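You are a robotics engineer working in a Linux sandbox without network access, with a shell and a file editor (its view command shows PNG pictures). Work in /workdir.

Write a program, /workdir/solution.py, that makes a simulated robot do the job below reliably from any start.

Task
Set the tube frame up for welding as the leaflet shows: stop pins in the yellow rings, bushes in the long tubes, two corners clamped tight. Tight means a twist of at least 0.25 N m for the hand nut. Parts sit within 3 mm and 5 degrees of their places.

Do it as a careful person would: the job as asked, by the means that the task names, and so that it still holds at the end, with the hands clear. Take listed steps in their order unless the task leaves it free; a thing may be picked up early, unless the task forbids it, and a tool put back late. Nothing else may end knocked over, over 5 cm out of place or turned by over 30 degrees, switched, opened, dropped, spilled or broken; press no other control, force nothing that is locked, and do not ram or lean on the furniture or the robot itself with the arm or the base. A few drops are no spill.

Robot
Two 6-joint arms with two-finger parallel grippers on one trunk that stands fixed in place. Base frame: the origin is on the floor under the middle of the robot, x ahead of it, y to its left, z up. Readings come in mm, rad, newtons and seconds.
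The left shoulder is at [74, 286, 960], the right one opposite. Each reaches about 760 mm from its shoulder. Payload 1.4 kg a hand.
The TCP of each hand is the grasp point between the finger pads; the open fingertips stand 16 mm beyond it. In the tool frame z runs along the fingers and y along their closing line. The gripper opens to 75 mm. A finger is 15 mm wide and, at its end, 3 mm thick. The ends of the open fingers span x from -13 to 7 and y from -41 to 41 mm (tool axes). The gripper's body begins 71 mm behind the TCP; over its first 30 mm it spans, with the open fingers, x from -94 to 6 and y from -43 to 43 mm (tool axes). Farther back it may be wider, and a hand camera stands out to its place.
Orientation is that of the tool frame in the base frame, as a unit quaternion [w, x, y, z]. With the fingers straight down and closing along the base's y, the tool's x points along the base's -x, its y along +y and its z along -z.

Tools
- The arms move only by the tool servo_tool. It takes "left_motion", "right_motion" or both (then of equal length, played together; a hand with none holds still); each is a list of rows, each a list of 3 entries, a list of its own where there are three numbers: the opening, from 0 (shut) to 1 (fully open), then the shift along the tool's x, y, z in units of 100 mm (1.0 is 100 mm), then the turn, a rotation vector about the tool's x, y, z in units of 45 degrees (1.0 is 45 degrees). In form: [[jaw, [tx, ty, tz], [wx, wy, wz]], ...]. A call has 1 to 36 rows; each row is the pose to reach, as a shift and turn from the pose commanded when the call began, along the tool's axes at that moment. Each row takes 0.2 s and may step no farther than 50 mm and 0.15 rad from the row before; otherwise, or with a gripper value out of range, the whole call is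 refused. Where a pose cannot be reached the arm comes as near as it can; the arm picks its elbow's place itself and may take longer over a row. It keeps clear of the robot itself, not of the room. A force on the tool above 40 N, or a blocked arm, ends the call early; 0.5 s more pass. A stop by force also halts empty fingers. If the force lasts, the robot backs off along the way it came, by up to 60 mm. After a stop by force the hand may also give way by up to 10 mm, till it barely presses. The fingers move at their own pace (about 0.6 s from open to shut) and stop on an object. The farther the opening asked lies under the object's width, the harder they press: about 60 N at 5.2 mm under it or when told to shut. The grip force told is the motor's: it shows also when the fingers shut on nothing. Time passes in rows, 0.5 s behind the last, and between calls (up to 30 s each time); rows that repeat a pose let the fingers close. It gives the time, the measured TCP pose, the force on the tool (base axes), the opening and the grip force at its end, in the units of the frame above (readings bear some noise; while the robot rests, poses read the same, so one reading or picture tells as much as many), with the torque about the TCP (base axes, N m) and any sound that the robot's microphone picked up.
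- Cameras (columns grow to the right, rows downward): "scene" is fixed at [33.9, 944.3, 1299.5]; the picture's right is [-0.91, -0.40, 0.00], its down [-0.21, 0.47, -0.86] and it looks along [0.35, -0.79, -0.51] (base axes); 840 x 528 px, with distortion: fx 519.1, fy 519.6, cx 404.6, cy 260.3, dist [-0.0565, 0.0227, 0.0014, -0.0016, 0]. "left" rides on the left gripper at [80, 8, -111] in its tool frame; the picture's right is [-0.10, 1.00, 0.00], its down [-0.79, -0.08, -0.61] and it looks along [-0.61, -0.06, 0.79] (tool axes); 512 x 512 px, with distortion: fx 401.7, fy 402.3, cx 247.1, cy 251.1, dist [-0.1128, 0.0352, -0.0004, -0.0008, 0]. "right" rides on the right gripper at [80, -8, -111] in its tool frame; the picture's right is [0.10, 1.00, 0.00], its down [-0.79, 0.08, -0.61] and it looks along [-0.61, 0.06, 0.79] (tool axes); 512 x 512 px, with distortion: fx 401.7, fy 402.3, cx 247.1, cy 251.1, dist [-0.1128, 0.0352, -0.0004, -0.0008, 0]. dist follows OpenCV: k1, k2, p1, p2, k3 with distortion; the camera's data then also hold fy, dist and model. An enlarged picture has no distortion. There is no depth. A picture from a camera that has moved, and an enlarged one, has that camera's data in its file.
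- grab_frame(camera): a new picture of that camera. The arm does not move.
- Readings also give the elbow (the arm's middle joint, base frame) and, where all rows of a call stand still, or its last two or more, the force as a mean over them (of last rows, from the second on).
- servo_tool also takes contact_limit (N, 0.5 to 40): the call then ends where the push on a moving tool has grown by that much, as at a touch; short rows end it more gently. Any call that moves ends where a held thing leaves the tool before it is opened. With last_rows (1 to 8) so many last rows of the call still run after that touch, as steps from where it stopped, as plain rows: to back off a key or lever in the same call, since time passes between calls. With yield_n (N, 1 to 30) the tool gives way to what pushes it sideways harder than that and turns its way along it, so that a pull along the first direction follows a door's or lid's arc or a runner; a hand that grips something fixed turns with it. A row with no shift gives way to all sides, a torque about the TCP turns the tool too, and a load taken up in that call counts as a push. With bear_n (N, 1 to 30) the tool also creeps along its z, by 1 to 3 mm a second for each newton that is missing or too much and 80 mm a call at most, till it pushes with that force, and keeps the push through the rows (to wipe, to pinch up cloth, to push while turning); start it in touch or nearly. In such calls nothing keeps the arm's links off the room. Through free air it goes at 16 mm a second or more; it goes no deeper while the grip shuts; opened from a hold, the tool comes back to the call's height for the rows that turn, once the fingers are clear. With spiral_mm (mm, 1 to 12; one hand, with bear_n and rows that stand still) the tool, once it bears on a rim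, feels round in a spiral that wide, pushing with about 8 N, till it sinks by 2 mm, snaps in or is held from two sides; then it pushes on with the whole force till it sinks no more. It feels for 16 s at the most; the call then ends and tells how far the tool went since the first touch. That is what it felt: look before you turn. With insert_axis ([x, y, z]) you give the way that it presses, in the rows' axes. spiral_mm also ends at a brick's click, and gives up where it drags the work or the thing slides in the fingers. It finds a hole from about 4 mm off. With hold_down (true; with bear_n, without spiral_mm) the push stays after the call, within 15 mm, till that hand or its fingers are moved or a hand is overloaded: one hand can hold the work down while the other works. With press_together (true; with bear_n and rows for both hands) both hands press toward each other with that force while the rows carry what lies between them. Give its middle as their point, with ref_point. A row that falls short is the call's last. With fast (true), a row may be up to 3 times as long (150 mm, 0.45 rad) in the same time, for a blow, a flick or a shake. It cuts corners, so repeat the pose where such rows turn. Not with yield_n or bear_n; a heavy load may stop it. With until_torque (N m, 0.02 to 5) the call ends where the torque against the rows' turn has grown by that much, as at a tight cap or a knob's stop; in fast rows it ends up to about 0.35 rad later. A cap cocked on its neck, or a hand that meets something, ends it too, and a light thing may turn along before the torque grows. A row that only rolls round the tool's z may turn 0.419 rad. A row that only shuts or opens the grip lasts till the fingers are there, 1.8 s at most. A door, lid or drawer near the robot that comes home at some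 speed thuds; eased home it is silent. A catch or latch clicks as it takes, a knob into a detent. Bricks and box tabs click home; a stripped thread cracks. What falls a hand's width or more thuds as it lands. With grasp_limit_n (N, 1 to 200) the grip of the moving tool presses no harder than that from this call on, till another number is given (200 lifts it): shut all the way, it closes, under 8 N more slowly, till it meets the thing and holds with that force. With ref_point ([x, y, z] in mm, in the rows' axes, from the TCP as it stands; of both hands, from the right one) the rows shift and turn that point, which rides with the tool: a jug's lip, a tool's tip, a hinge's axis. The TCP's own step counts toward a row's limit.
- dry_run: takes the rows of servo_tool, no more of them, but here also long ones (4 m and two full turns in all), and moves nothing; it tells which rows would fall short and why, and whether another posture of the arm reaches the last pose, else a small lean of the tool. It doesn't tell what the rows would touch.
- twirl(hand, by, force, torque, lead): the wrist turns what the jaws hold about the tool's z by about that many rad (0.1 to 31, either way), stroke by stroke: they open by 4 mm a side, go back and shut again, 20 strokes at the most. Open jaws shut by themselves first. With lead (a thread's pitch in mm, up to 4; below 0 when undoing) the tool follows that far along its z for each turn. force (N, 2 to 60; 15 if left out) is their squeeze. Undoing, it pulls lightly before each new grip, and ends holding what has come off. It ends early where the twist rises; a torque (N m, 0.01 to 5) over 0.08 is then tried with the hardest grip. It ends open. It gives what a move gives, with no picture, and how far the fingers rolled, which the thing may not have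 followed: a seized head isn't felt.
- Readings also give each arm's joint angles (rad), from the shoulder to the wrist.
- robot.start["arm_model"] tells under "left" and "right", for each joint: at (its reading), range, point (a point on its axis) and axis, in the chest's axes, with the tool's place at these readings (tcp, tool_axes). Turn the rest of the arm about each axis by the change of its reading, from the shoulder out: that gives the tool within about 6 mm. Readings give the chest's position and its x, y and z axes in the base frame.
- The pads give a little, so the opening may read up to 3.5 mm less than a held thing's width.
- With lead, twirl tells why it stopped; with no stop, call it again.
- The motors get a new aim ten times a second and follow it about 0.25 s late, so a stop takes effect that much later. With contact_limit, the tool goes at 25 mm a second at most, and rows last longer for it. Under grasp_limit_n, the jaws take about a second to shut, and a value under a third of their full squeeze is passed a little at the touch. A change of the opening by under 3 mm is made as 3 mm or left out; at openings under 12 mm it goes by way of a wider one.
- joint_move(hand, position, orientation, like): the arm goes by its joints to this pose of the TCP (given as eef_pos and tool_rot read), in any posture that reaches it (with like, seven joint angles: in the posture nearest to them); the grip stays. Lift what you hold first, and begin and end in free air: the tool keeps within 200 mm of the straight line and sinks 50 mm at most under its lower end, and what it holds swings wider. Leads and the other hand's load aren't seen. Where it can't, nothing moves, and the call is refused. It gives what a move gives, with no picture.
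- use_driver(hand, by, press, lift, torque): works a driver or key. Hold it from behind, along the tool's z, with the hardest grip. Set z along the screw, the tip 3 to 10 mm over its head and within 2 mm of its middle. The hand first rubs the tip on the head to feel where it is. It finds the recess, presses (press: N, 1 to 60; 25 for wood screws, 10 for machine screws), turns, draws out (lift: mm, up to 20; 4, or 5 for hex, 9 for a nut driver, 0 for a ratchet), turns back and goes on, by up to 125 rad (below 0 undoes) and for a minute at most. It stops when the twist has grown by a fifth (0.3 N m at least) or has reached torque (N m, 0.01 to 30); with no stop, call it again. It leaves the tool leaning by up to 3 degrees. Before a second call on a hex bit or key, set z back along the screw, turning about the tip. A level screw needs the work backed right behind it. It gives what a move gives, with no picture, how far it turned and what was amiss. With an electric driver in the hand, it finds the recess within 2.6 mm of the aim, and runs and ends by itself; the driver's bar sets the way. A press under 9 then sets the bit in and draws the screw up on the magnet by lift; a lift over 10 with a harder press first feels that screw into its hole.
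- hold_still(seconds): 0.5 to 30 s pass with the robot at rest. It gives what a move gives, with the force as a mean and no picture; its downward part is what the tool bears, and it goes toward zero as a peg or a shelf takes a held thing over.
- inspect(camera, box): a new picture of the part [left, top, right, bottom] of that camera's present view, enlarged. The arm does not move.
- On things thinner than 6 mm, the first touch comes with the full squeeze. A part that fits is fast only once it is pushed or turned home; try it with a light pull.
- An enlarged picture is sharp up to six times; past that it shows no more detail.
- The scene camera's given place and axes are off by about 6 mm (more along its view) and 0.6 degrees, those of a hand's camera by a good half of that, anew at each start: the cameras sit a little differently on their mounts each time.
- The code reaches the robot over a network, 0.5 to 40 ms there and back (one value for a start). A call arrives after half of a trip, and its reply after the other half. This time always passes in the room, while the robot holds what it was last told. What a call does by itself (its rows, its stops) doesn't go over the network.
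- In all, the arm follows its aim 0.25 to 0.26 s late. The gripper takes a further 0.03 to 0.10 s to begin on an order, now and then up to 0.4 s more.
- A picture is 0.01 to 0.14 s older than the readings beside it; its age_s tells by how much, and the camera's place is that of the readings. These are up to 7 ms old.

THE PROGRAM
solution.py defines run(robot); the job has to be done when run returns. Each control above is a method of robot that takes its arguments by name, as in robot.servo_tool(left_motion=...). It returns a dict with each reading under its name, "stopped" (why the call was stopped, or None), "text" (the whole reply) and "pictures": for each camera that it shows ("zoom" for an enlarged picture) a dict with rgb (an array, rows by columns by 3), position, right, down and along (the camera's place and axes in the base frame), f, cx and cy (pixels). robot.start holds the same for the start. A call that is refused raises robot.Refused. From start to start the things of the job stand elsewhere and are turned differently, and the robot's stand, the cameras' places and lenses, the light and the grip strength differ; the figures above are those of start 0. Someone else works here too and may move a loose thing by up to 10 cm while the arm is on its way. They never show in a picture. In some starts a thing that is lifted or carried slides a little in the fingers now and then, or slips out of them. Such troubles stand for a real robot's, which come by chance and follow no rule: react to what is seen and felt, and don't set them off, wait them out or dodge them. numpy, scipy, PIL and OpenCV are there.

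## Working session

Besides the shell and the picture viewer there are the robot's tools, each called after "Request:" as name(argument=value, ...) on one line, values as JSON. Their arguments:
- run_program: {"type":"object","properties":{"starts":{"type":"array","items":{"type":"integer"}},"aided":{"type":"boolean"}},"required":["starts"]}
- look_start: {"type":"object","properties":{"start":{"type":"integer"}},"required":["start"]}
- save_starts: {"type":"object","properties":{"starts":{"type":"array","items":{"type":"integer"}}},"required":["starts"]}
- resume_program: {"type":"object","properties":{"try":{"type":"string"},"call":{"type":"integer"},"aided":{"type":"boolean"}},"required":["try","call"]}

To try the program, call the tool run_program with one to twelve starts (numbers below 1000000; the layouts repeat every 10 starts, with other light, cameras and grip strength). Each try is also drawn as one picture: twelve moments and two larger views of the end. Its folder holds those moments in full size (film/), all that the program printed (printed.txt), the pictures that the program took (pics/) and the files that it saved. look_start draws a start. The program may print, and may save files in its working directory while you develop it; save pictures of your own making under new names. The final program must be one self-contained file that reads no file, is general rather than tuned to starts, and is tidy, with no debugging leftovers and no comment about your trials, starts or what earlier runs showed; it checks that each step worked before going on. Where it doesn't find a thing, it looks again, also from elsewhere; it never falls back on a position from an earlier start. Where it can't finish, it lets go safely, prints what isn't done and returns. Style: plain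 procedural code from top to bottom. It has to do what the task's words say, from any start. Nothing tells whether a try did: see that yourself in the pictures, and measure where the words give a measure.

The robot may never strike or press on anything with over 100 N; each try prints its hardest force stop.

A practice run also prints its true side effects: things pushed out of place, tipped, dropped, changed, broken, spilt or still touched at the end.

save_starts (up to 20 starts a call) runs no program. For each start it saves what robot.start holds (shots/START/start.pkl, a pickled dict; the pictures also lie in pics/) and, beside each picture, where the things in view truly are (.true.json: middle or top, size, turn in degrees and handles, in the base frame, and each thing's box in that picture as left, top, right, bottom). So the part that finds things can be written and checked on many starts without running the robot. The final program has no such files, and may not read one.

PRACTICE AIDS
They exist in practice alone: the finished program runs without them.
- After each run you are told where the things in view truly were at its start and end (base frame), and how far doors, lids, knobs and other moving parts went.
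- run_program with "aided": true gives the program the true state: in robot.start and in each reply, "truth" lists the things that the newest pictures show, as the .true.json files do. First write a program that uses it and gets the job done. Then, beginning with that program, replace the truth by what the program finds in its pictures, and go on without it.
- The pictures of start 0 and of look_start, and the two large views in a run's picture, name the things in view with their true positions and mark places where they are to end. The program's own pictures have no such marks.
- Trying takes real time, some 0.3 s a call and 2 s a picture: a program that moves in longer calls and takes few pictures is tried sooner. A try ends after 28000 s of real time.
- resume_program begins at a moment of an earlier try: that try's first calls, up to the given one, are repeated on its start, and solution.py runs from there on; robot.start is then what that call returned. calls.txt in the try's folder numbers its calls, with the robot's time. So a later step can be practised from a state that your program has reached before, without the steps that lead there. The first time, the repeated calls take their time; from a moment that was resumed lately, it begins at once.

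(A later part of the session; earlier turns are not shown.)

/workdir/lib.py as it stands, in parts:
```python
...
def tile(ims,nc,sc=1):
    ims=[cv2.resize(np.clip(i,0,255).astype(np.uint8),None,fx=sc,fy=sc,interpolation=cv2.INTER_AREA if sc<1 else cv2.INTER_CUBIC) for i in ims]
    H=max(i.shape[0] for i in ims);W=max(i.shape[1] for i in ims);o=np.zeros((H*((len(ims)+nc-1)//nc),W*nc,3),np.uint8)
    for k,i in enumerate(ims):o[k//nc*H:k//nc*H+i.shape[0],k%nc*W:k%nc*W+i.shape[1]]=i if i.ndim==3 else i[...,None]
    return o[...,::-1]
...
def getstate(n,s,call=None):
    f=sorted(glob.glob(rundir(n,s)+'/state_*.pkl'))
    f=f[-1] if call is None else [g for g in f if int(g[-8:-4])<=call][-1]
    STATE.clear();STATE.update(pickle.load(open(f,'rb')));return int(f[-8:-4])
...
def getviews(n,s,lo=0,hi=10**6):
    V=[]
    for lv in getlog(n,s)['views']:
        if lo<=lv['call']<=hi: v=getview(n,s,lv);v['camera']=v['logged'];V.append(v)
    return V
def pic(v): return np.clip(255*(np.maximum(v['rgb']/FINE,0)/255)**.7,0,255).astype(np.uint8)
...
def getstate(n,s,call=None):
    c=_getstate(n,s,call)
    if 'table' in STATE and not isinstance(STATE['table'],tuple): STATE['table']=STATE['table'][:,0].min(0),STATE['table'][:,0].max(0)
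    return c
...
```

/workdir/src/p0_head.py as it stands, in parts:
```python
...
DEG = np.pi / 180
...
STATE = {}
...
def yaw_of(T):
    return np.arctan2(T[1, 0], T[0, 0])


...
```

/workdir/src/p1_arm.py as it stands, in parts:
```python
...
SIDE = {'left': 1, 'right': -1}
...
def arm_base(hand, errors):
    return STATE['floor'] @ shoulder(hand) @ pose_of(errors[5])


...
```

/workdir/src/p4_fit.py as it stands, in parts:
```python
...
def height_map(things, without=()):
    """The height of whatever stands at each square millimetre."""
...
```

```bash
cd /workdir && cat src/p5_search.py src/p2_shapes.py
```

```text
BEARERS = ('rack', 'long tube', 'short tube')


def radius_of(kind):
    return length(np.vstack(SHAPES[kind]['solids'])[:, :2]).max()


def best_views(views, kind, T, heights, count=3):
    views = [view for view in views if length(view['camera'][:3, 3] - T[:3, 3]) < 700
             and abs(pixels(view, T[None, :3, 3]) - 280).max() < 400]
    worth = np.array([outline(view, kind, T, heights)[3] / length(view['camera'][:3, 3] - T[:3, 3]) ** 2
                      for view in views])
    return [views[index] for index in np.argsort(-worth)[:count] if worth[index] > 0.12 * worth.max()]


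def slide(views, kind, T, offsets, step, heights):
    """The best of the poses that the offsets make of T, and how well it fits all the views."""
    total, count = np.zeros(len(offsets)), 10.0
    for view in views:
        points, normals, tints, _ = outline(view, kind, T, heights)
        if len(points):
            every = slice(None, None, 1 + len(points) // 70)
            uv = pixels(view, points[every] + offsets[:, None])
            gap = max(1.5, 0.8 * step * view['K'][0, 0] / length(view['camera'][:3, 3] - T[:3, 3]))
            total += (contrast(view, uv, normals[every], tints[every], gap) * visible(view, uv)).sum(1)
            count += uv.shape[1]
    return total.max() / count, shift(offsets[total.argmax()]) @ T


def square(radius, step, first=X, second=Y):
    line = np.arange(-round(radius / step), round(radius / step) + 1) * step
    return (line[:, None, None] * first + line[:, None] * second).reshape(-1, 3)


def doubt_of(kind, T, across, height):
    """The spread for a part that rests on something and may be shifted and turned on it."""
    round_part = SHAPES[kind]['period'] == 0 and abs(T[2, 2]) > 0.9
    return [across, across, height, 1e-4, 1e-4, 1e-4 if round_part else 3 / radius_of(kind)]


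def spot_again(view, thing):
    """Like locate for one close view, which may be a flat one: there a wrong height looks like a long way off."""
    kind, T, heights = thing['kind'], thing['T'], height_map(STATE['things'], [thing])
    ray = unit(T[:3, 3] - view['camera'][:3, 3])
    across = unit(np.cross(ray, Z))
    up = np.cross(across, ray)
    T = slide([view], kind, T, square(8, 2, across, up * [1, 1, 0.3] / (up ** 2 @ [1, 1, 0.3])), 2, heights)[1]
    T = refine([view], kind, T, shift(T[:3, 3]), doubt_of(kind, T, 2, 1.1), heights)
    return match(view, kind, T, heights)[0], T


def locate(views, kind, guesses, radius, heights):
    """The part's pose near one of the guesses, each a (bonus, pose), and its score of about 1 for a clear fit."""
    views = best_views(views, kind, guesses[0][1], heights)
    if not views:
        return 0.0, guesses[0][1]
    slid = sorted(((bonus, *slide(views, kind, T, square(radius, 3), 3, heights)) for bonus, T in guesses),
                  key=lambda found: -found[0] - found[1])
    results = []
    for bonus, _, T in slid[:4]:
        fits = [refine([view], kind, T, shift(T[:3, 3]), doubt_of(kind, T, 2.5, 0.7), heights) for view in views]
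        scores, shown = np.array([match(view, kind, fit, heights) for view, fit in zip(views, fits)]).T
        best = fits[np.argmax(scores * np.minimum(shown, 0.7) - 0.03 * np.arange(len(fits)))]
        best[2, 3] = T[2, 3]
        results.append((bonus + scores @ shown / (shown.sum() + 0.08), bonus, best))
    score, bonus, T = max(results, key=lambda found: found[0])
    return score - bonus, T


def ways_to_rest(kind, spot, yaw, support):
    """Guesses for a part seen at the spot; yaw is known for long parts only. Rare ways have a malus."""
    shape, guesses = SHAPES[kind], []
    rests = shape['rests'] + [(0, shape['rests'][0][1] - shape['shank'])] if 'shank' in shape and support > TABLE \
        else shape['rests']
    for roll, middle in rests:
        if radius_of(kind) > 40:
            yaws = yaw + np.add.outer([0, np.pi][:shape['period'] // 180], np.array([-4, 0, 4]) / radius_of(kind))
        else:
            yaws = np.arange(0, max(shape['period'], 1) if roll % 180 == 0 else 360, 15) * DEG
        bonus = 0 if roll == 0 or ('shank' in shape and roll < 180) else -0.08
        guesses += [(bonus, shift([*spot[:2], support + middle]) @ spin(Z, angle) @ spin(X, roll * DEG))
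                    for angle in yaws.ravel()]
    return guesses


def likeness(rgb, seen, kind):
    """How much each cell of a top view, 3 mm wide, looks like the part."""
    shape, grey = SHAPES[kind], rgb @ BRIGHT
    hue, colourful, _ = cv2.split(cv2.cvtColor(np.maximum(rgb, 1), cv2.COLOR_RGB2HSV))
    if shape['hue'] is not None:
        return np.exp(-(((hue - shape['hue'] + 180) % 360 - 180) / 14) ** 2) * np.clip(colourful * 5 - 1.5, 0, 1)
    kernel = cv2.getStructuringElement(cv2.MORPH_ELLIPSE, (17, 17))
    if kind == 'pin':
        ground = cv2.morphologyEx((grey * seen).astype(np.float32), cv2.MORPH_CLOSE, kernel)
        return np.clip((1 - grey / (ground + 1) - 0.1) / 0.3, 0, 1) * np.clip(4 - colourful * 7, 0, 1)
    ground = cv2.morphologyEx(np.where(seen, grey, 255).astype(np.float32), cv2.MORPH_OPEN, kernel)
    return np.clip((grey / (ground + 1) - 1.05) / 0.25, 0, 1) * np.clip(3 - colourful * 7, 0, 1)


def likely_spots(views, kind, heights, near, within):
    """Places whose look from above resembles the part, the best first, as (spot, yaw, support)."""
    xs, ys = np.arange(-270, 420, 3.0), np.arange(-690, 690, 3.0)
    cells = np.stack(np.broadcast_arrays(xs, ys[:, None], 0.0), -1)
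    size, long_part, peaks = int(radius_of(kind) / 3) + 6, radius_of(kind) > 40, []
    cover = height_at(heights, cells)
    level = height_at(height_map([thing for thing in STATE['things'] if thing['kind'] in BEARERS]), cells)
    for support in (TABLE, 0.0, 25.0):
        fit_to_bear = (abs(level - support) < 6) & (cover < level + 2) & (length(cells[..., :2] - near[:2]) < within)
        if not fit_to_bear.any():
            continue
        top = support + (24 if 'shank' in SHAPES[kind] else 2 * SHAPES[kind]['rests'][0][1])
        total, weight = np.zeros(cells.shape[:2]), 0.02
        for view in views:
            uv, ray = pixels(view, cells + top * Z), view['camera'][:3, 3] - cells - top * Z
            seen = visible(view, uv) & (length(ray) < 700)
            if seen.any():
                worth = seen * (300 / length(ray)) ** 3
                total, weight = total + worth * likeness(colours_at(view, uv), seen, kind), weight + worth
        picture = (total / weight).astype(np.float32)
        yaws = np.arange(0, np.pi, 5 / radius_of(kind)) if long_part else np.zeros(1)
        answers = []
        for yaw in yaws:
            stencil = np.zeros((2 * size + 1,) * 2, np.float32)
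            corners = carry(spin(Z, yaw), np.vstack(SHAPES[kind]['solids']))[:, :2] / 3 + size
            cv2.fillConvexPoly(stencil, cv2.convexHull(np.round(corners).astype(np.int32)), 1)
            rim = cv2.dilate(stencil, np.ones((9, 9))) - cv2.dilate(stencil, np.ones((3, 3)))
            stencil = stencil / stencil.sum() - 0.7 * rim / rim.sum()
            if kind == 'washer':
                stencil[size - 1:size + 2, size - 1:size + 2] -= 0.5 / 9
            answers.append(cv2.filter2D(picture, -1, stencil))
        answer = np.max(answers, 0) * fit_to_bear
        answer[(cells[..., 0] < -215) | (abs(cells[..., 1]) > 620)] *= 0.4
        for _ in range(80):
            row, column = np.unravel_index(answer.argmax(), answer.shape)
            spot, worth = cells[row, column], answer[row, column]
            if worth < 0.1:
                break
            peaks.append((worth, spot, yaws[np.argmax([a[row, column] for a in answers])], level[row, column]))
            answer[max(0, row - 6):row + 7, max(0, column - 6):column + 7] = 0
    return [peak[1:] for peak in sorted(peaks, key=lambda peak: -peak[0])]


def discover(views, kind, wanted, near, within, sure):
    """Add up to the wanted number of clear finds of this kind to the things. Gives the doubtful ones, best first.
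    A find counts for less at a place that a close look has shown to be empty."""
    things, finds, doubtful = STATE['things'], [], []
    heights = height_map(things)
    for spot, yaw, support in likely_spots(views, kind, heights, near, within)[:70 if kind == 'pin' else 20]:
        if height_at(heights, spot) > support + 8:
            continue
        score, T = locate(views, kind, ways_to_rest(kind, spot, yaw, support), 21, heights)
        score -= 0.08 * sum(length(place - T[:3, 3]) < 14 for place in STATE['empty'])
        thing = part(kind, T, score=score)
        sunk = height_at(heights, T[:3, 3]) - np.vstack(solids_of(thing))[:, 2].min()
        if score < 0.55 or not -4 < sunk < 4 + SHAPES[kind].get('shank', 0) * (support > TABLE and T[2, 2] > 0.9):
            continue
        if score < sure:
            finds.append(thing)
            continue
        things.append(thing)
        heights, wanted = height_map(things), wanted - 1
        if not wanted:
            return []
    for thing in sorted(finds, key=lambda thing: -thing['score']):
        beneath = height_at(height_map(things + doubtful), carry(thing['T'], 0.7 * part_points(kind)))
        if np.median(beneath) < thing['T'][2, 3] + (5 if 'shank' in SHAPES[kind] else 2):
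            doubtful.append(thing)
    return doubtful


def mitre_misfits(views, tube, following, slides, heights):
    """For each pair of slides of two tubes along their lengths: how badly that fits the dark gap at their corner."""
    ends = [carry(one['T'], SHAPES[one['kind']]['solids'][0][corners]).mean(0)
            for one, corners in ((tube, [0, 3]), (following, [1, 2]))]
    across = unit((tube['T'] + following['T'])[:3, 0])
    first, second = slides[:, None] / 2 ** 0.5, (ends[1] - ends[0]) @ across + slides / 2 ** 0.5
    offsets, misfits = np.arange(-11, 11.1, 0.25), 2 * (first - second).clip(0) ** 2
    points = ends[0] + offsets[:, None] * across + np.multiply.outer(np.arange(-11, 12, 2), np.cross(Z, across))[:, None]
    for view in views:
        uv, blur = pixels(view, points), 1.3 * length(view['camera'][:3, 3] - ends[0]) / view['K'][0, 0]
        rows = (visible(view, uv) & in_sight(view, points, heights))[:, 16:-16].all(1)
        if rows.sum() > 2:
            grey = np.median(colours_at(view, uv[rows]) @ BRIGHT, 0)
            dark = 1 - grey / cv2.morphologyEx(grey[None], cv2.MORPH_CLOSE, np.ones((1, 41), np.uint8))[0]
            gap = (np.tanh((offsets - first[..., None]) / blur) - np.tanh((offsets - second[:, None]) / blur)).clip(0) / 2
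            depth = np.clip(gap @ dark / ((gap ** 2).sum(-1) + 1e-9), 0.45, 0.9)
            misfits = misfits + ((dark - depth[..., None] * gap)[..., 12:-12] ** 2).sum(-1) / blur
    return misfits


def fit_mitres(views, tubes):
    """In the closed frame a tube's end looks like its neighbour's, so the four are slid to fit the gaps together."""
    tubes = sorted(tubes, key=lambda tube: -yaw_of(tube['T']))
    for tube in tubes:
        tube['T'] = tube['T'] @ shift(inverse(tube['T'])[0, 3] * X)
    slides, heights = np.arange(-7.5, 7.6, 0.3), height_map(STATE['things'], tubes)
    a, b, c, d = (np.float32(mitre_misfits(views, tube, following, slides, heights) + 0.001 * slides ** 2)
                  for tube, following in zip(tubes, tubes[1:] + tubes[:1]))
    totals = a[:, :, None, None] + b[:, :, None] + c + d.T[:, None, None]
    for tube, index in zip(tubes, np.unravel_index(totals.argmin(), totals.shape)):
        tube['T'] = tube['T'] @ shift(slides[index] * X)


def find_leaflet(views):
    T = shift([220, 0, TABLE + 6])
    views = best_views(views, 'leaflet', T, None, 6)
    for radius, step, yaws in ((130, 12, np.arange(-28, 29, 4)), (12, 3, np.arange(-3, 4))):
        score, T = max((slide(views, 'leaflet', T @ spin(Z, yaw * DEG), square(radius, step), step, None)
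                        for yaw in yaws), key=lambda found: found[0])
    return [part('leaflet', T, score=score)] if score > 0.4 else []


# ---------------------------------------------------------------- shapes

TABLE = -34.0
TALLEST = TABLE + 41
GRID = np.array([(x, y, 0) for x in range(-100, 101, 50) for y in range(-150, 151, 50)], float)
RINGED = np.array([(abs(x), abs(y)) in ((50, 150), (100, 100)) for x, y, _ in GRID])
STUDS = np.array([(50, -100, 0), (-50, 100, 0)], float)
STUD_TOP, PITCH = 60.0, 1.5
BRIGHT, STEEL = np.ones(3) / 3, np.zeros(3)


def circle(radius, z, count=32):
    angle = np.arange(count) * 2 * np.pi / count
    return np.stack([radius * np.cos(angle), radius * np.sin(angle), np.full(count, float(z))], 1)


def lathe(*profile):
    return np.vstack([circle(radius, z) for radius, z in profile])


def box(xs, ys, zs):
    return np.array(list(itertools.product(xs, ys, zs)), float)


def tube_shape(half, holed):
    """A mitred square tube along x, its long side towards +y. Faces run anticlockwise seen from outside."""
    top = np.array([(half, 12.5, 12.5), (-half, 12.5, 12.5), (25 - half, -12.5, 12.5), (half - 25, -12.5, 12.5)])
    bottom = top * [1, 1, -1]
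    faces = [(top, Z), (np.array([top[1], top[0], bottom[0], bottom[1]]), Y),
             (np.array([top[3], top[2], bottom[2], bottom[3]]), -Y)]
    faces += [(circle(8, 12.5)[::-1], Z)] * holed
    return dict(solids=[np.vstack([top, bottom])], faces=faces, tint=STEEL, hue=None, period=360,
                rests=[(0, 12.5), (90, 12.5), (-90, 12.5)])


def nut_solids():
    lobe = lathe((8, -0.8), (8, 13), (7, 14)) + [13, 0, 0]
    return [lathe((11, -15), (11, -1)), lathe((18.3, -1), (18.3, 13), (12, 15))] + list(
        carry(spin(Z, np.arange(6) * np.pi / 3), lobe))


def leaflet_shape():
    edge, rise = box((0,), (-211, 211), (0,)), np.array([150, 0, 260])
    strips = [np.vstack([edge + rise * k / 20, edge + rise * (k + 1) / 20]) for k in range(20)]
    return dict(solids=strips, seen=[np.vstack([edge, edge + rise])], faces=[], tint=BRIGHT, period=360, rests=[(0, 6)])


# solids are convex; tint weighs the colours so that the part stands out from its surroundings; faces are brighter
# than what borders them when they look up; rests are (roll in degrees, height of the origin); period is the turn,
# in degrees, after which the upright part looks the same; shank is the length that sinks into a hole.
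SHAPES = {
    'pin': dict(solids=[lathe((6.4, -20.5), (7.85, -18), (7.85, -1.5)), lathe((12, -1.5), (12, 16.5), (9.5, 20.5))],
                faces=[(circle(9.5, 20.5), Z), (circle(6.4, -20.5), -Z)], tint=STEEL, hue=None, period=0, shank=19,
                rests=[(0, 20.5), (90, 12), (180, 20.5)]),
    'bush': dict(solids=[lathe((6.4, -19), (7.85, -16.5), (7.85, 4)), lathe((12, 4), (12, 18), (11, 19))],
                 faces=[(circle(4, 19)[::-1], Z)], tint=np.array([.5, .5, -1]), hue=43, period=0, shank=23,
                 rests=[(0, 19), (79, 11), (180, 19)]),
    'washer': dict(solids=[lathe((13, -4.05), (13, 4.05))], tint=STEEL, hue=None, period=0,
                   faces=[(circle(13, 4.05), Z), (circle(5.2, 4.5)[::-1], Z)], rests=[(0, 4.5), (90, 13)]),
    'bar': dict(solids=[box((-50, 50), (-11, 11), (-7, 7))], faces=[(circle(5.6, 7)[::-1], Z)],
                tint=np.array([1., -1, 0]), hue=22, period=180, rests=[(0, 7), (90, 11)]),
    'nut': dict(solids=nut_solids(), faces=[], tint=np.array([1., -1, 0]), hue=2, period=60,
                rests=[(0, 15), (90, 19.3), (60, 17.1), (180, 15)]),
    'long tube': tube_shape(137, True),
    'short tube': tube_shape(87, False),
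    'rack': dict(solids=[box((-117, 117), (-45, 45), (-15, 15))], extras=[box((-137, 137), (-13, 13), (-5,))],
                 faces=[], tint=np.array([-1., 0, 1]), hue=213, period=180, rests=[(0, 15)]),
    'leaflet': leaflet_shape(),
}

# A finger's cross-sections from its tip: tool z, its back edge's x, its thickness. Its front edge lies at x = 7.
FINGER = np.array([(16, -5, 3), (9, -13, 3.5), (1, -20, 5), (-12, -30, 6.5), (-31, -45, 13), (-43, -58, 19),
                   (-52, -75, 23), (-56, -95, 24), (-70, -95, 26)], float)


def finger_solids(width):
    slices = [box((back, 7), (width / 2, width / 2 + thick), (z,)) for z, back, thick in FINGER]
    return [np.vstack(pair) * [1, side, 1] for side in (1, -1) for pair in zip(slices, slices[1:])]
```

```bash
cd /workdir && cat > t71.py <<'E'
from lib import *
getstate(23,67,239)
ims=[]
V=getviews(23,67,240,330)
print([v['call'] for v in V])
tb=[t for t in STATE['things'] if t['kind']=='long tube']
for t in tb: print(t['T'][:3,3],t['score'])
for v in V[:6]:
    im=pic(v).copy()
    ims.append(im)
cv2.imwrite('/tmp/m.png',tile(ims,3,0.8))
E
python3 t71.py
```

```text
[241, 249, 266, 270, 279, 287, 292, 300, 319, 322, 325, 327, 330]
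[ 25.13 508.97 -21.5 ] 0.963396030215922
[ 20.72 229.59 -21.5 ] 0.9962993719296148
```

View /tmp/m.png

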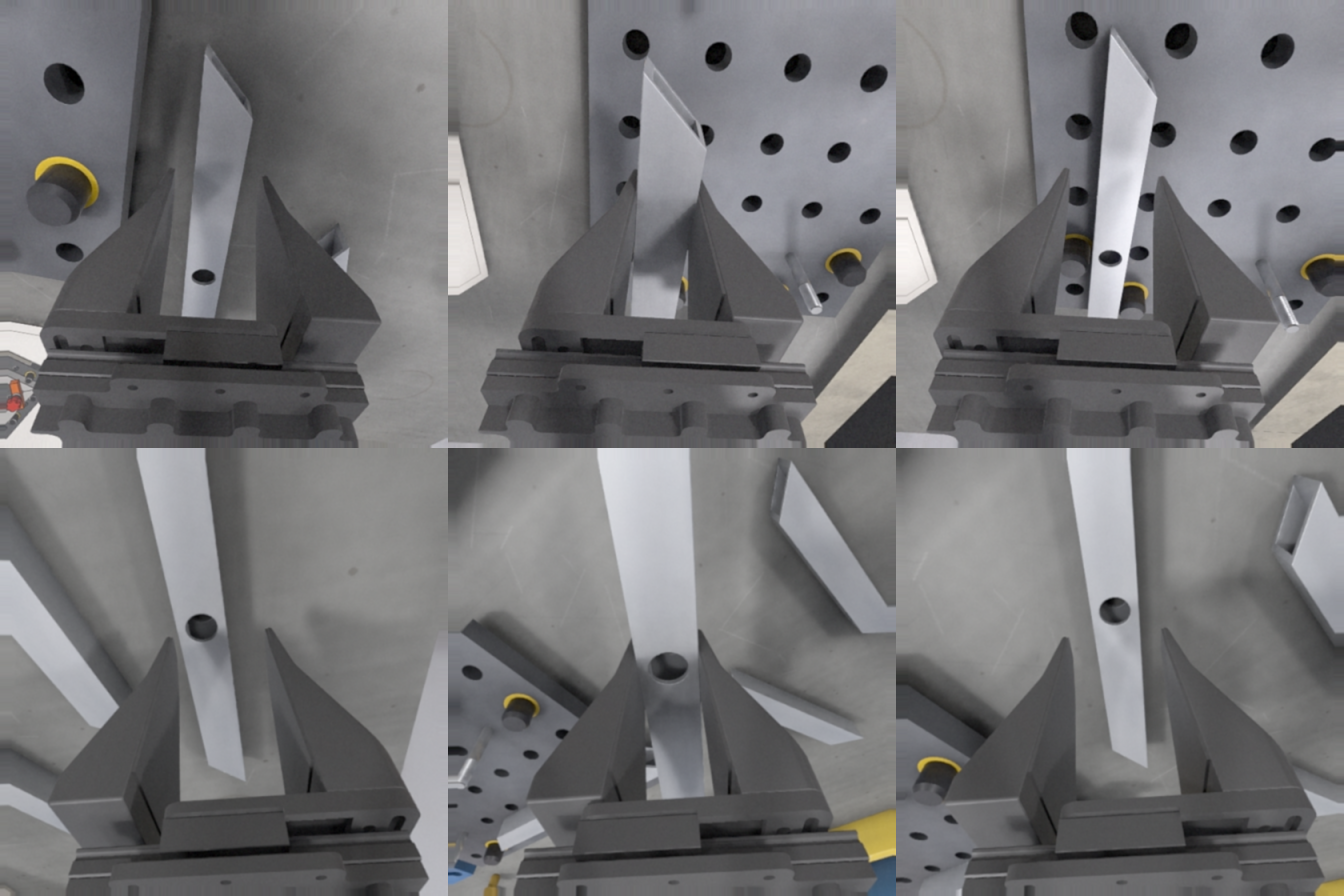

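```bash
cd /workdir && cat t68.py; cat t58.py; cat src/p1_arm.py
```

```text
from lib import *
cases=[(22,53,295,'pin',(194,-95)),(22,59,519,'bush',(203,-203))]
ims=[]
for n,s,c,k,p in cases:
    getstate(n,s,c);STATE['setbacks']=0
    t=min([t for t in STATE['things'] if t['kind']==k],key=lambda t:length(t['T'][:2,3]-p))
    H=height_map(STATE['things'])
    im=cv2.applyColorMap(np.uint8(np.clip((H+34)*3,0,255)),cv2.COLORMAP_JET)[...,::-1].copy()
    for h in SIDE:
        b=arm_base(h,STATE[h]['errors'])[:2,3]
        for r in (600,690,760): cv2.circle(im,tuple(np.int32(b-CORNER).tolist()),r,(255,255,0),1)
    ims.append(im[300:1100,350:850].transpose(1,0,2)[::-1,::-1])
    O=outlook(t,surroundings([t]))
    ims.append(cv2.applyColorMap(np.uint8(np.clip(O*8,0,255)),cv2.COLORMAP_JET)[...,::-1][300:1100,350:850].transpose(1,0,2)[::-1,::-1])
cv2.imwrite('/tmp/m.png',tile(ims,2,0.9))
from lib import *
exec(open('dbg.py').read().split('def describe')[1].split('def resume')[0].join(['def describe','']))
cases=[(20,41,271,'pin',(16,-329)),(20,42,840,'pin',(252,-454)),(20,42,1276,'washer',(263,-405)),(22,53,295,'pin',(194,-95)),(20,45,1082,'bush',(62,-201)),(20,46,274,'pin',(218,-358)),(20,46,547,'bar',(182,-181)),(20,47,505,'bar',(334,-338)),(20,48,918,'washer',(303,-297)),(20,49,374,'pin',(-105,-284)),(20,49,793,'nut',(248,-228)),(22,50,470,'long tube',(-3,193)),(22,59,519,'bush',(203,-203)),(22,59,627,'bush',(135,-192)),(22,53,446,'pin',(214,115)),(22,53,375,'pin',(191,-108))]
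n,s,c,k,p=cases[int(sys.argv[1])]
getstate(n,s,c);STATE['setbacks']=0
t=min([t for t in STATE['things'] if t['kind']==k],key=lambda t:length(t['T'][:2,3]-p))
out='%d %s %s %s\n'%(s,k,t['T'][:3,3].round(),t['T'][:3,2])
for it in range(5):
    t0=time.process_time()
    m=plan_move(t,open_goals(k),True)
    out+='   move %s (%.0fs)\n'%(m and describe(m)+' take %.1f to %s'%(m['take'],m['place'][:3,3]),time.process_time()-t0)
    if m and m['take']<4.5: break
    t0=time.process_time()
    d=plan_drag(t)
    if not d: out+='   no drag\n';break
    out+='   drag %s cost %.1f ease %.1f depth %.1f way %s touch %s angles %s endlean %.0f (%.0fs)\n'%(d['hand'],d['cost'],d['ease'],d['depth'],d['way'][:2].round(),(d['touch']-t['T'][:3,3]).round(),d['angles'],np.degrees(np.arccos(-d['stroke'][-1,2,2]*.99999)),time.process_time()-t0)
    if m and m['take']<d['cost']: break
    STATE['drags'].append((t['T'][:3,3],unit(d['way']),d['depth']))
    t['T']=drawn(t['T'],d['touch'],d['way'])[-1]
print(out,end='')
# ---------------------------------------------------------------- the arm's model

SIDE = {'left': 1, 'right': -1}
LOWEST = np.array([-2.58, -1.535, 0.26, -1.535, 0.035, -2.059])
HIGHEST = np.array([2.58, 2.059, 3.054, 1.535, 3.106, 2.059])
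UPPER_ARM, FOREARM, ELBOW_CRANK = 264.0, np.hypot(245, 60), np.arctan2(60, 245)
STIFFNESS = np.array([80e3, 80e3, 80e3, 10e3, 10e3, 10e3])
FRICTION_LAG = np.array([0.2, 0.7, 0.38, 0.25, 0.38, 0.33]) * DEG
MOUNT = {'left': pose_of(np.array([80, 8, -111, -0.4962, -0.5473, 1.6018])),
         'right': pose_of(np.array([80, -8, -111, -0.5333, -0.4835, 1.4155]))}
# Rows: joint offsets, sag per N m, play along the drive, play under weight, camera mount, shoulder.
ERROR_MEAN = np.array([[0, .8, 0, 1.4, 0, 0], [0, .05, -.02, .44, .11, 0], [-.18, -.05, -.02, -.02, -.05, -.02],
                       [0, 0, 0, .1, .16, 0], [0, 0, 0, 0, 0, 0], [0, 0, 0, 0, -.9, 0]]) * DEG
ERROR_SPREAD = np.array([[.01, .8, .8, 3, 1.5, 4], [0, .05, .05, .25, .2, 0], [.08, .06, .05, .05, .05, .05],
                         [0, 0, 0, .15, .15, 0], [2.2 / DEG, 2.2 / DEG, 4.5 / DEG, .3, .3, .3], [30 / DEG] * 3 + [.3, .35, 8]]) * DEG


def shoulder(hand):
    return shift([60, 300 * SIDE[hand], 960])


def chain(q):
    """The frames behind the joints 2 to 5, and the tool's, seen from the shoulder."""
    upper = spin(Z, q[..., 0]) @ shift([20, 0, 0]) @ spin(Y, q[..., 1])
    fore = upper @ shift([0, 0, UPPER_ARM]) @ spin(Y, q[..., 2] - np.pi / 2)
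    pitch = fore @ shift([245, 0, 60]) @ spin(Y, q[..., 3] - np.pi / 2)
    wrist = pitch @ shift([0, 0, -74]) @ spin(X, np.pi / 2 - q[..., 4])
    return upper, fore, pitch, wrist, wrist @ spin(Z, -q[..., 5]) @ spin(Y, np.pi) @ shift([44, 0, 166.3])


def unchain(T):
    """Joint angles for tool poses seen from the shoulder; beyond reach the elbow comes out straight."""
    x, y, z = T[..., :3, 0], T[..., :3, 1], T[..., :3, 2]
    wrist = T[..., :3, 3] - 44 * x - 166.3 * z
    q1 = np.arctan2(wrist[..., 1], wrist[..., 0])
    c, s = np.cos(q1), np.sin(q1)
    pitch = np.arctan2(z[..., 0] * c + z[..., 1] * s, -z[..., 2])
    q5 = np.arccos(np.clip(z[..., 1] * c - z[..., 0] * s, -1, 1))
    axis = np.stack([np.cos(pitch) * c, np.cos(pitch) * s, np.sin(pitch)], -1)
    q6 = np.arctan2((y * axis).sum(-1), -(x * axis).sum(-1))
    out, up = length(wrist[..., :2]) - 20 - 74 * np.sin(pitch), wrist[..., 2] + 74 * np.cos(pitch)
    bend = np.arccos(np.clip((out ** 2 + up ** 2 - UPPER_ARM ** 2 - FOREARM ** 2) / (2 * UPPER_ARM * FOREARM), -1, 1))
    q2 = np.arctan2(out, up) - np.arctan2(FOREARM * np.sin(bend), UPPER_ARM + FOREARM * np.cos(bend))
    q3 = bend + ELBOW_CRANK
    return np.stack([q1, q2, q3, np.pi - pitch - q2 - q3, q5, q6], -1)


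def weight_torques(q):
    """What the arm's own weight puts on each joint, less its usual value, in N m."""
    frames = chain(q)
    a, b, c, d, _ = (T[..., :3, 3] for T in frames)
    masses = [(1, (a + b) / 2, 1.0), (2, b, 0.5), (2, (b + c) / 2, 0.7), (3, c, 0.4), (4, d, 0.4),
              (4, d + 70 * frames[4][..., :3, 2], 0.7)]
    torques = np.zeros(q.shape) - [0, 10, 4.7, 0, 0, 0]
    for joint, T in enumerate(frames[:4], 1):
        axis = T[..., :3, 1] if joint < 4 else -T[..., :3, 0]
        for link, middle, kg in masses:
            if link >= joint:
                torques[..., joint] += (np.cross(middle - T[..., :3, 3], -9.81e-3 * kg * Z) * axis).sum(-1)
    return torques


def joint_errors(errors, torques, drive):
    return errors[0] + errors[1] * torques + errors[2] * drive + errors[3] * np.tanh(torques / 0.1)


def arm_base(hand, errors):
    return STATE['floor'] @ shoulder(hand) @ pose_of(errors[5])


def true_tool(hand, q, drive=0.0):
    """Where the tool truly is when the motors read q; drive is the way each motor last pushed."""
    errors = STATE[hand]['errors']
    return arm_base(hand, errors) @ chain(q + joint_errors(errors, weight_torques(q), drive))[-1]


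def joints_for(hand, T, drive=0.0):
    errors = STATE[hand]['errors']
    q = unchain(inverse(arm_base(hand, errors)) @ T)
    return q - joint_errors(errors, weight_torques(q - errors[0]), drive)


def within_range(q):
    """The nearest joint angles that may be commanded; a straight elbow would read as a great force."""
    return np.clip(q, np.maximum(LOWEST + 0.01, [-9, -9, ELBOW_CRANK + 0.22, -9, -9, -9]), HIGHEST - 0.01)


def crowding(hand, T):
    """By how much the hand's camera comes too near to the arm's own shoulder."""
    camera = T[..., :3, 3] + T[..., :3, :3] @ [95, 0, -125]
    return np.maximum(0, 100 - length(camera[..., :2] - arm_base(hand, STATE[hand]['errors'])[:2, 3]))


def strain(hand, T):
    """What a tool pose costs: nothing well within the joints' ranges, more towards their ends, infinite beyond."""
    errors = STATE[hand]['errors']
    q = unchain(inverse(arm_base(hand, errors)) @ T) - errors[0]
    slack = np.minimum(np.minimum(q - LOWEST, HIGHEST - q).min(-1), (q[..., 2] - ELBOW_CRANK - 0.16) / 2.5)
    return np.where((slack > 0.06) & (crowding(hand, T) == 0), (np.maximum(0, 0.22 - slack) / 0.12) ** 2, np.inf)


def slopes(q):
    """How the tool moves along and about its own axes with each joint."""
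    return step_of(inverse(chain(q)[-1]) @ chain(q + 1e-5 * np.eye(6))[-1]).T / 1e-5


def mount(hand):
    return MOUNT[hand] @ pose_of(STATE[hand]['errors'][4])
```

```bash
cd /workdir && cat > t72.py <<'E'
from lib import *
getstate(23,65,262)
V=getviews(23,65,250,262)
for t in STATE['things']:
    if t['kind'] in('pin','leaflet','rack'): print(t['kind'],t['T'][:3,3],t['T'][:3,2],yaw_of(t['T'])/DEG)
print(STATE['table'],[arm_base(h,STATE[h]['errors'])[:3,3] for h in SIDE])
H=height_map(STATE['things'])
im=cv2.applyColorMap(np.clip((H+40)*2.5,0,255).astype(np.uint8),cv2.COLORMAP_VIRIDIS)[...,::-1]
im=np.ascontiguousarray(im[100:900,150:950].transpose(1,0,2)[::-1,::-1])
cv2.imwrite('/tmp/m.png',tile([cv2.resize(im,(512,512))]+[pic(v) for v in V[1:3]],3,0.9))
E
python3 t72.py
```

```text
leaflet [181.  42. -28.] [0. 0. 1.] 3.0
rack [  95.48 -339.21  -19.  ] [-0.  0.  1.] 89.96712947621363
pin [-50.  150.    1.5] [0. 0. 1.] 0.0
pin [ 50.  150.    1.5] [0. 0. 1.] 0.0
pin [-100.  -100.     1.5] [0. 0. 1.] 0.0
pin [-100.   100.     1.5] [0. 0. 1.] 0.0
pin [ 100.  -100.     1.5] [0. 0. 1.] 0.0
pin [  50.  -150.     1.5] [0. 0. 1.] 0.0
pin [ -50.  -150.     1.5] [0. 0. 1.] 0.0
pin [ 268.42 -282.68  -22.  ] [1.   0.03 0.  ] 91.50983672493572
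(array([-159.89, -539.63]), array([202.88, 525.49])) [array([-385.52,  203.9 ,  185.96]), array([-377.88, -399.43,  186.51])]
```

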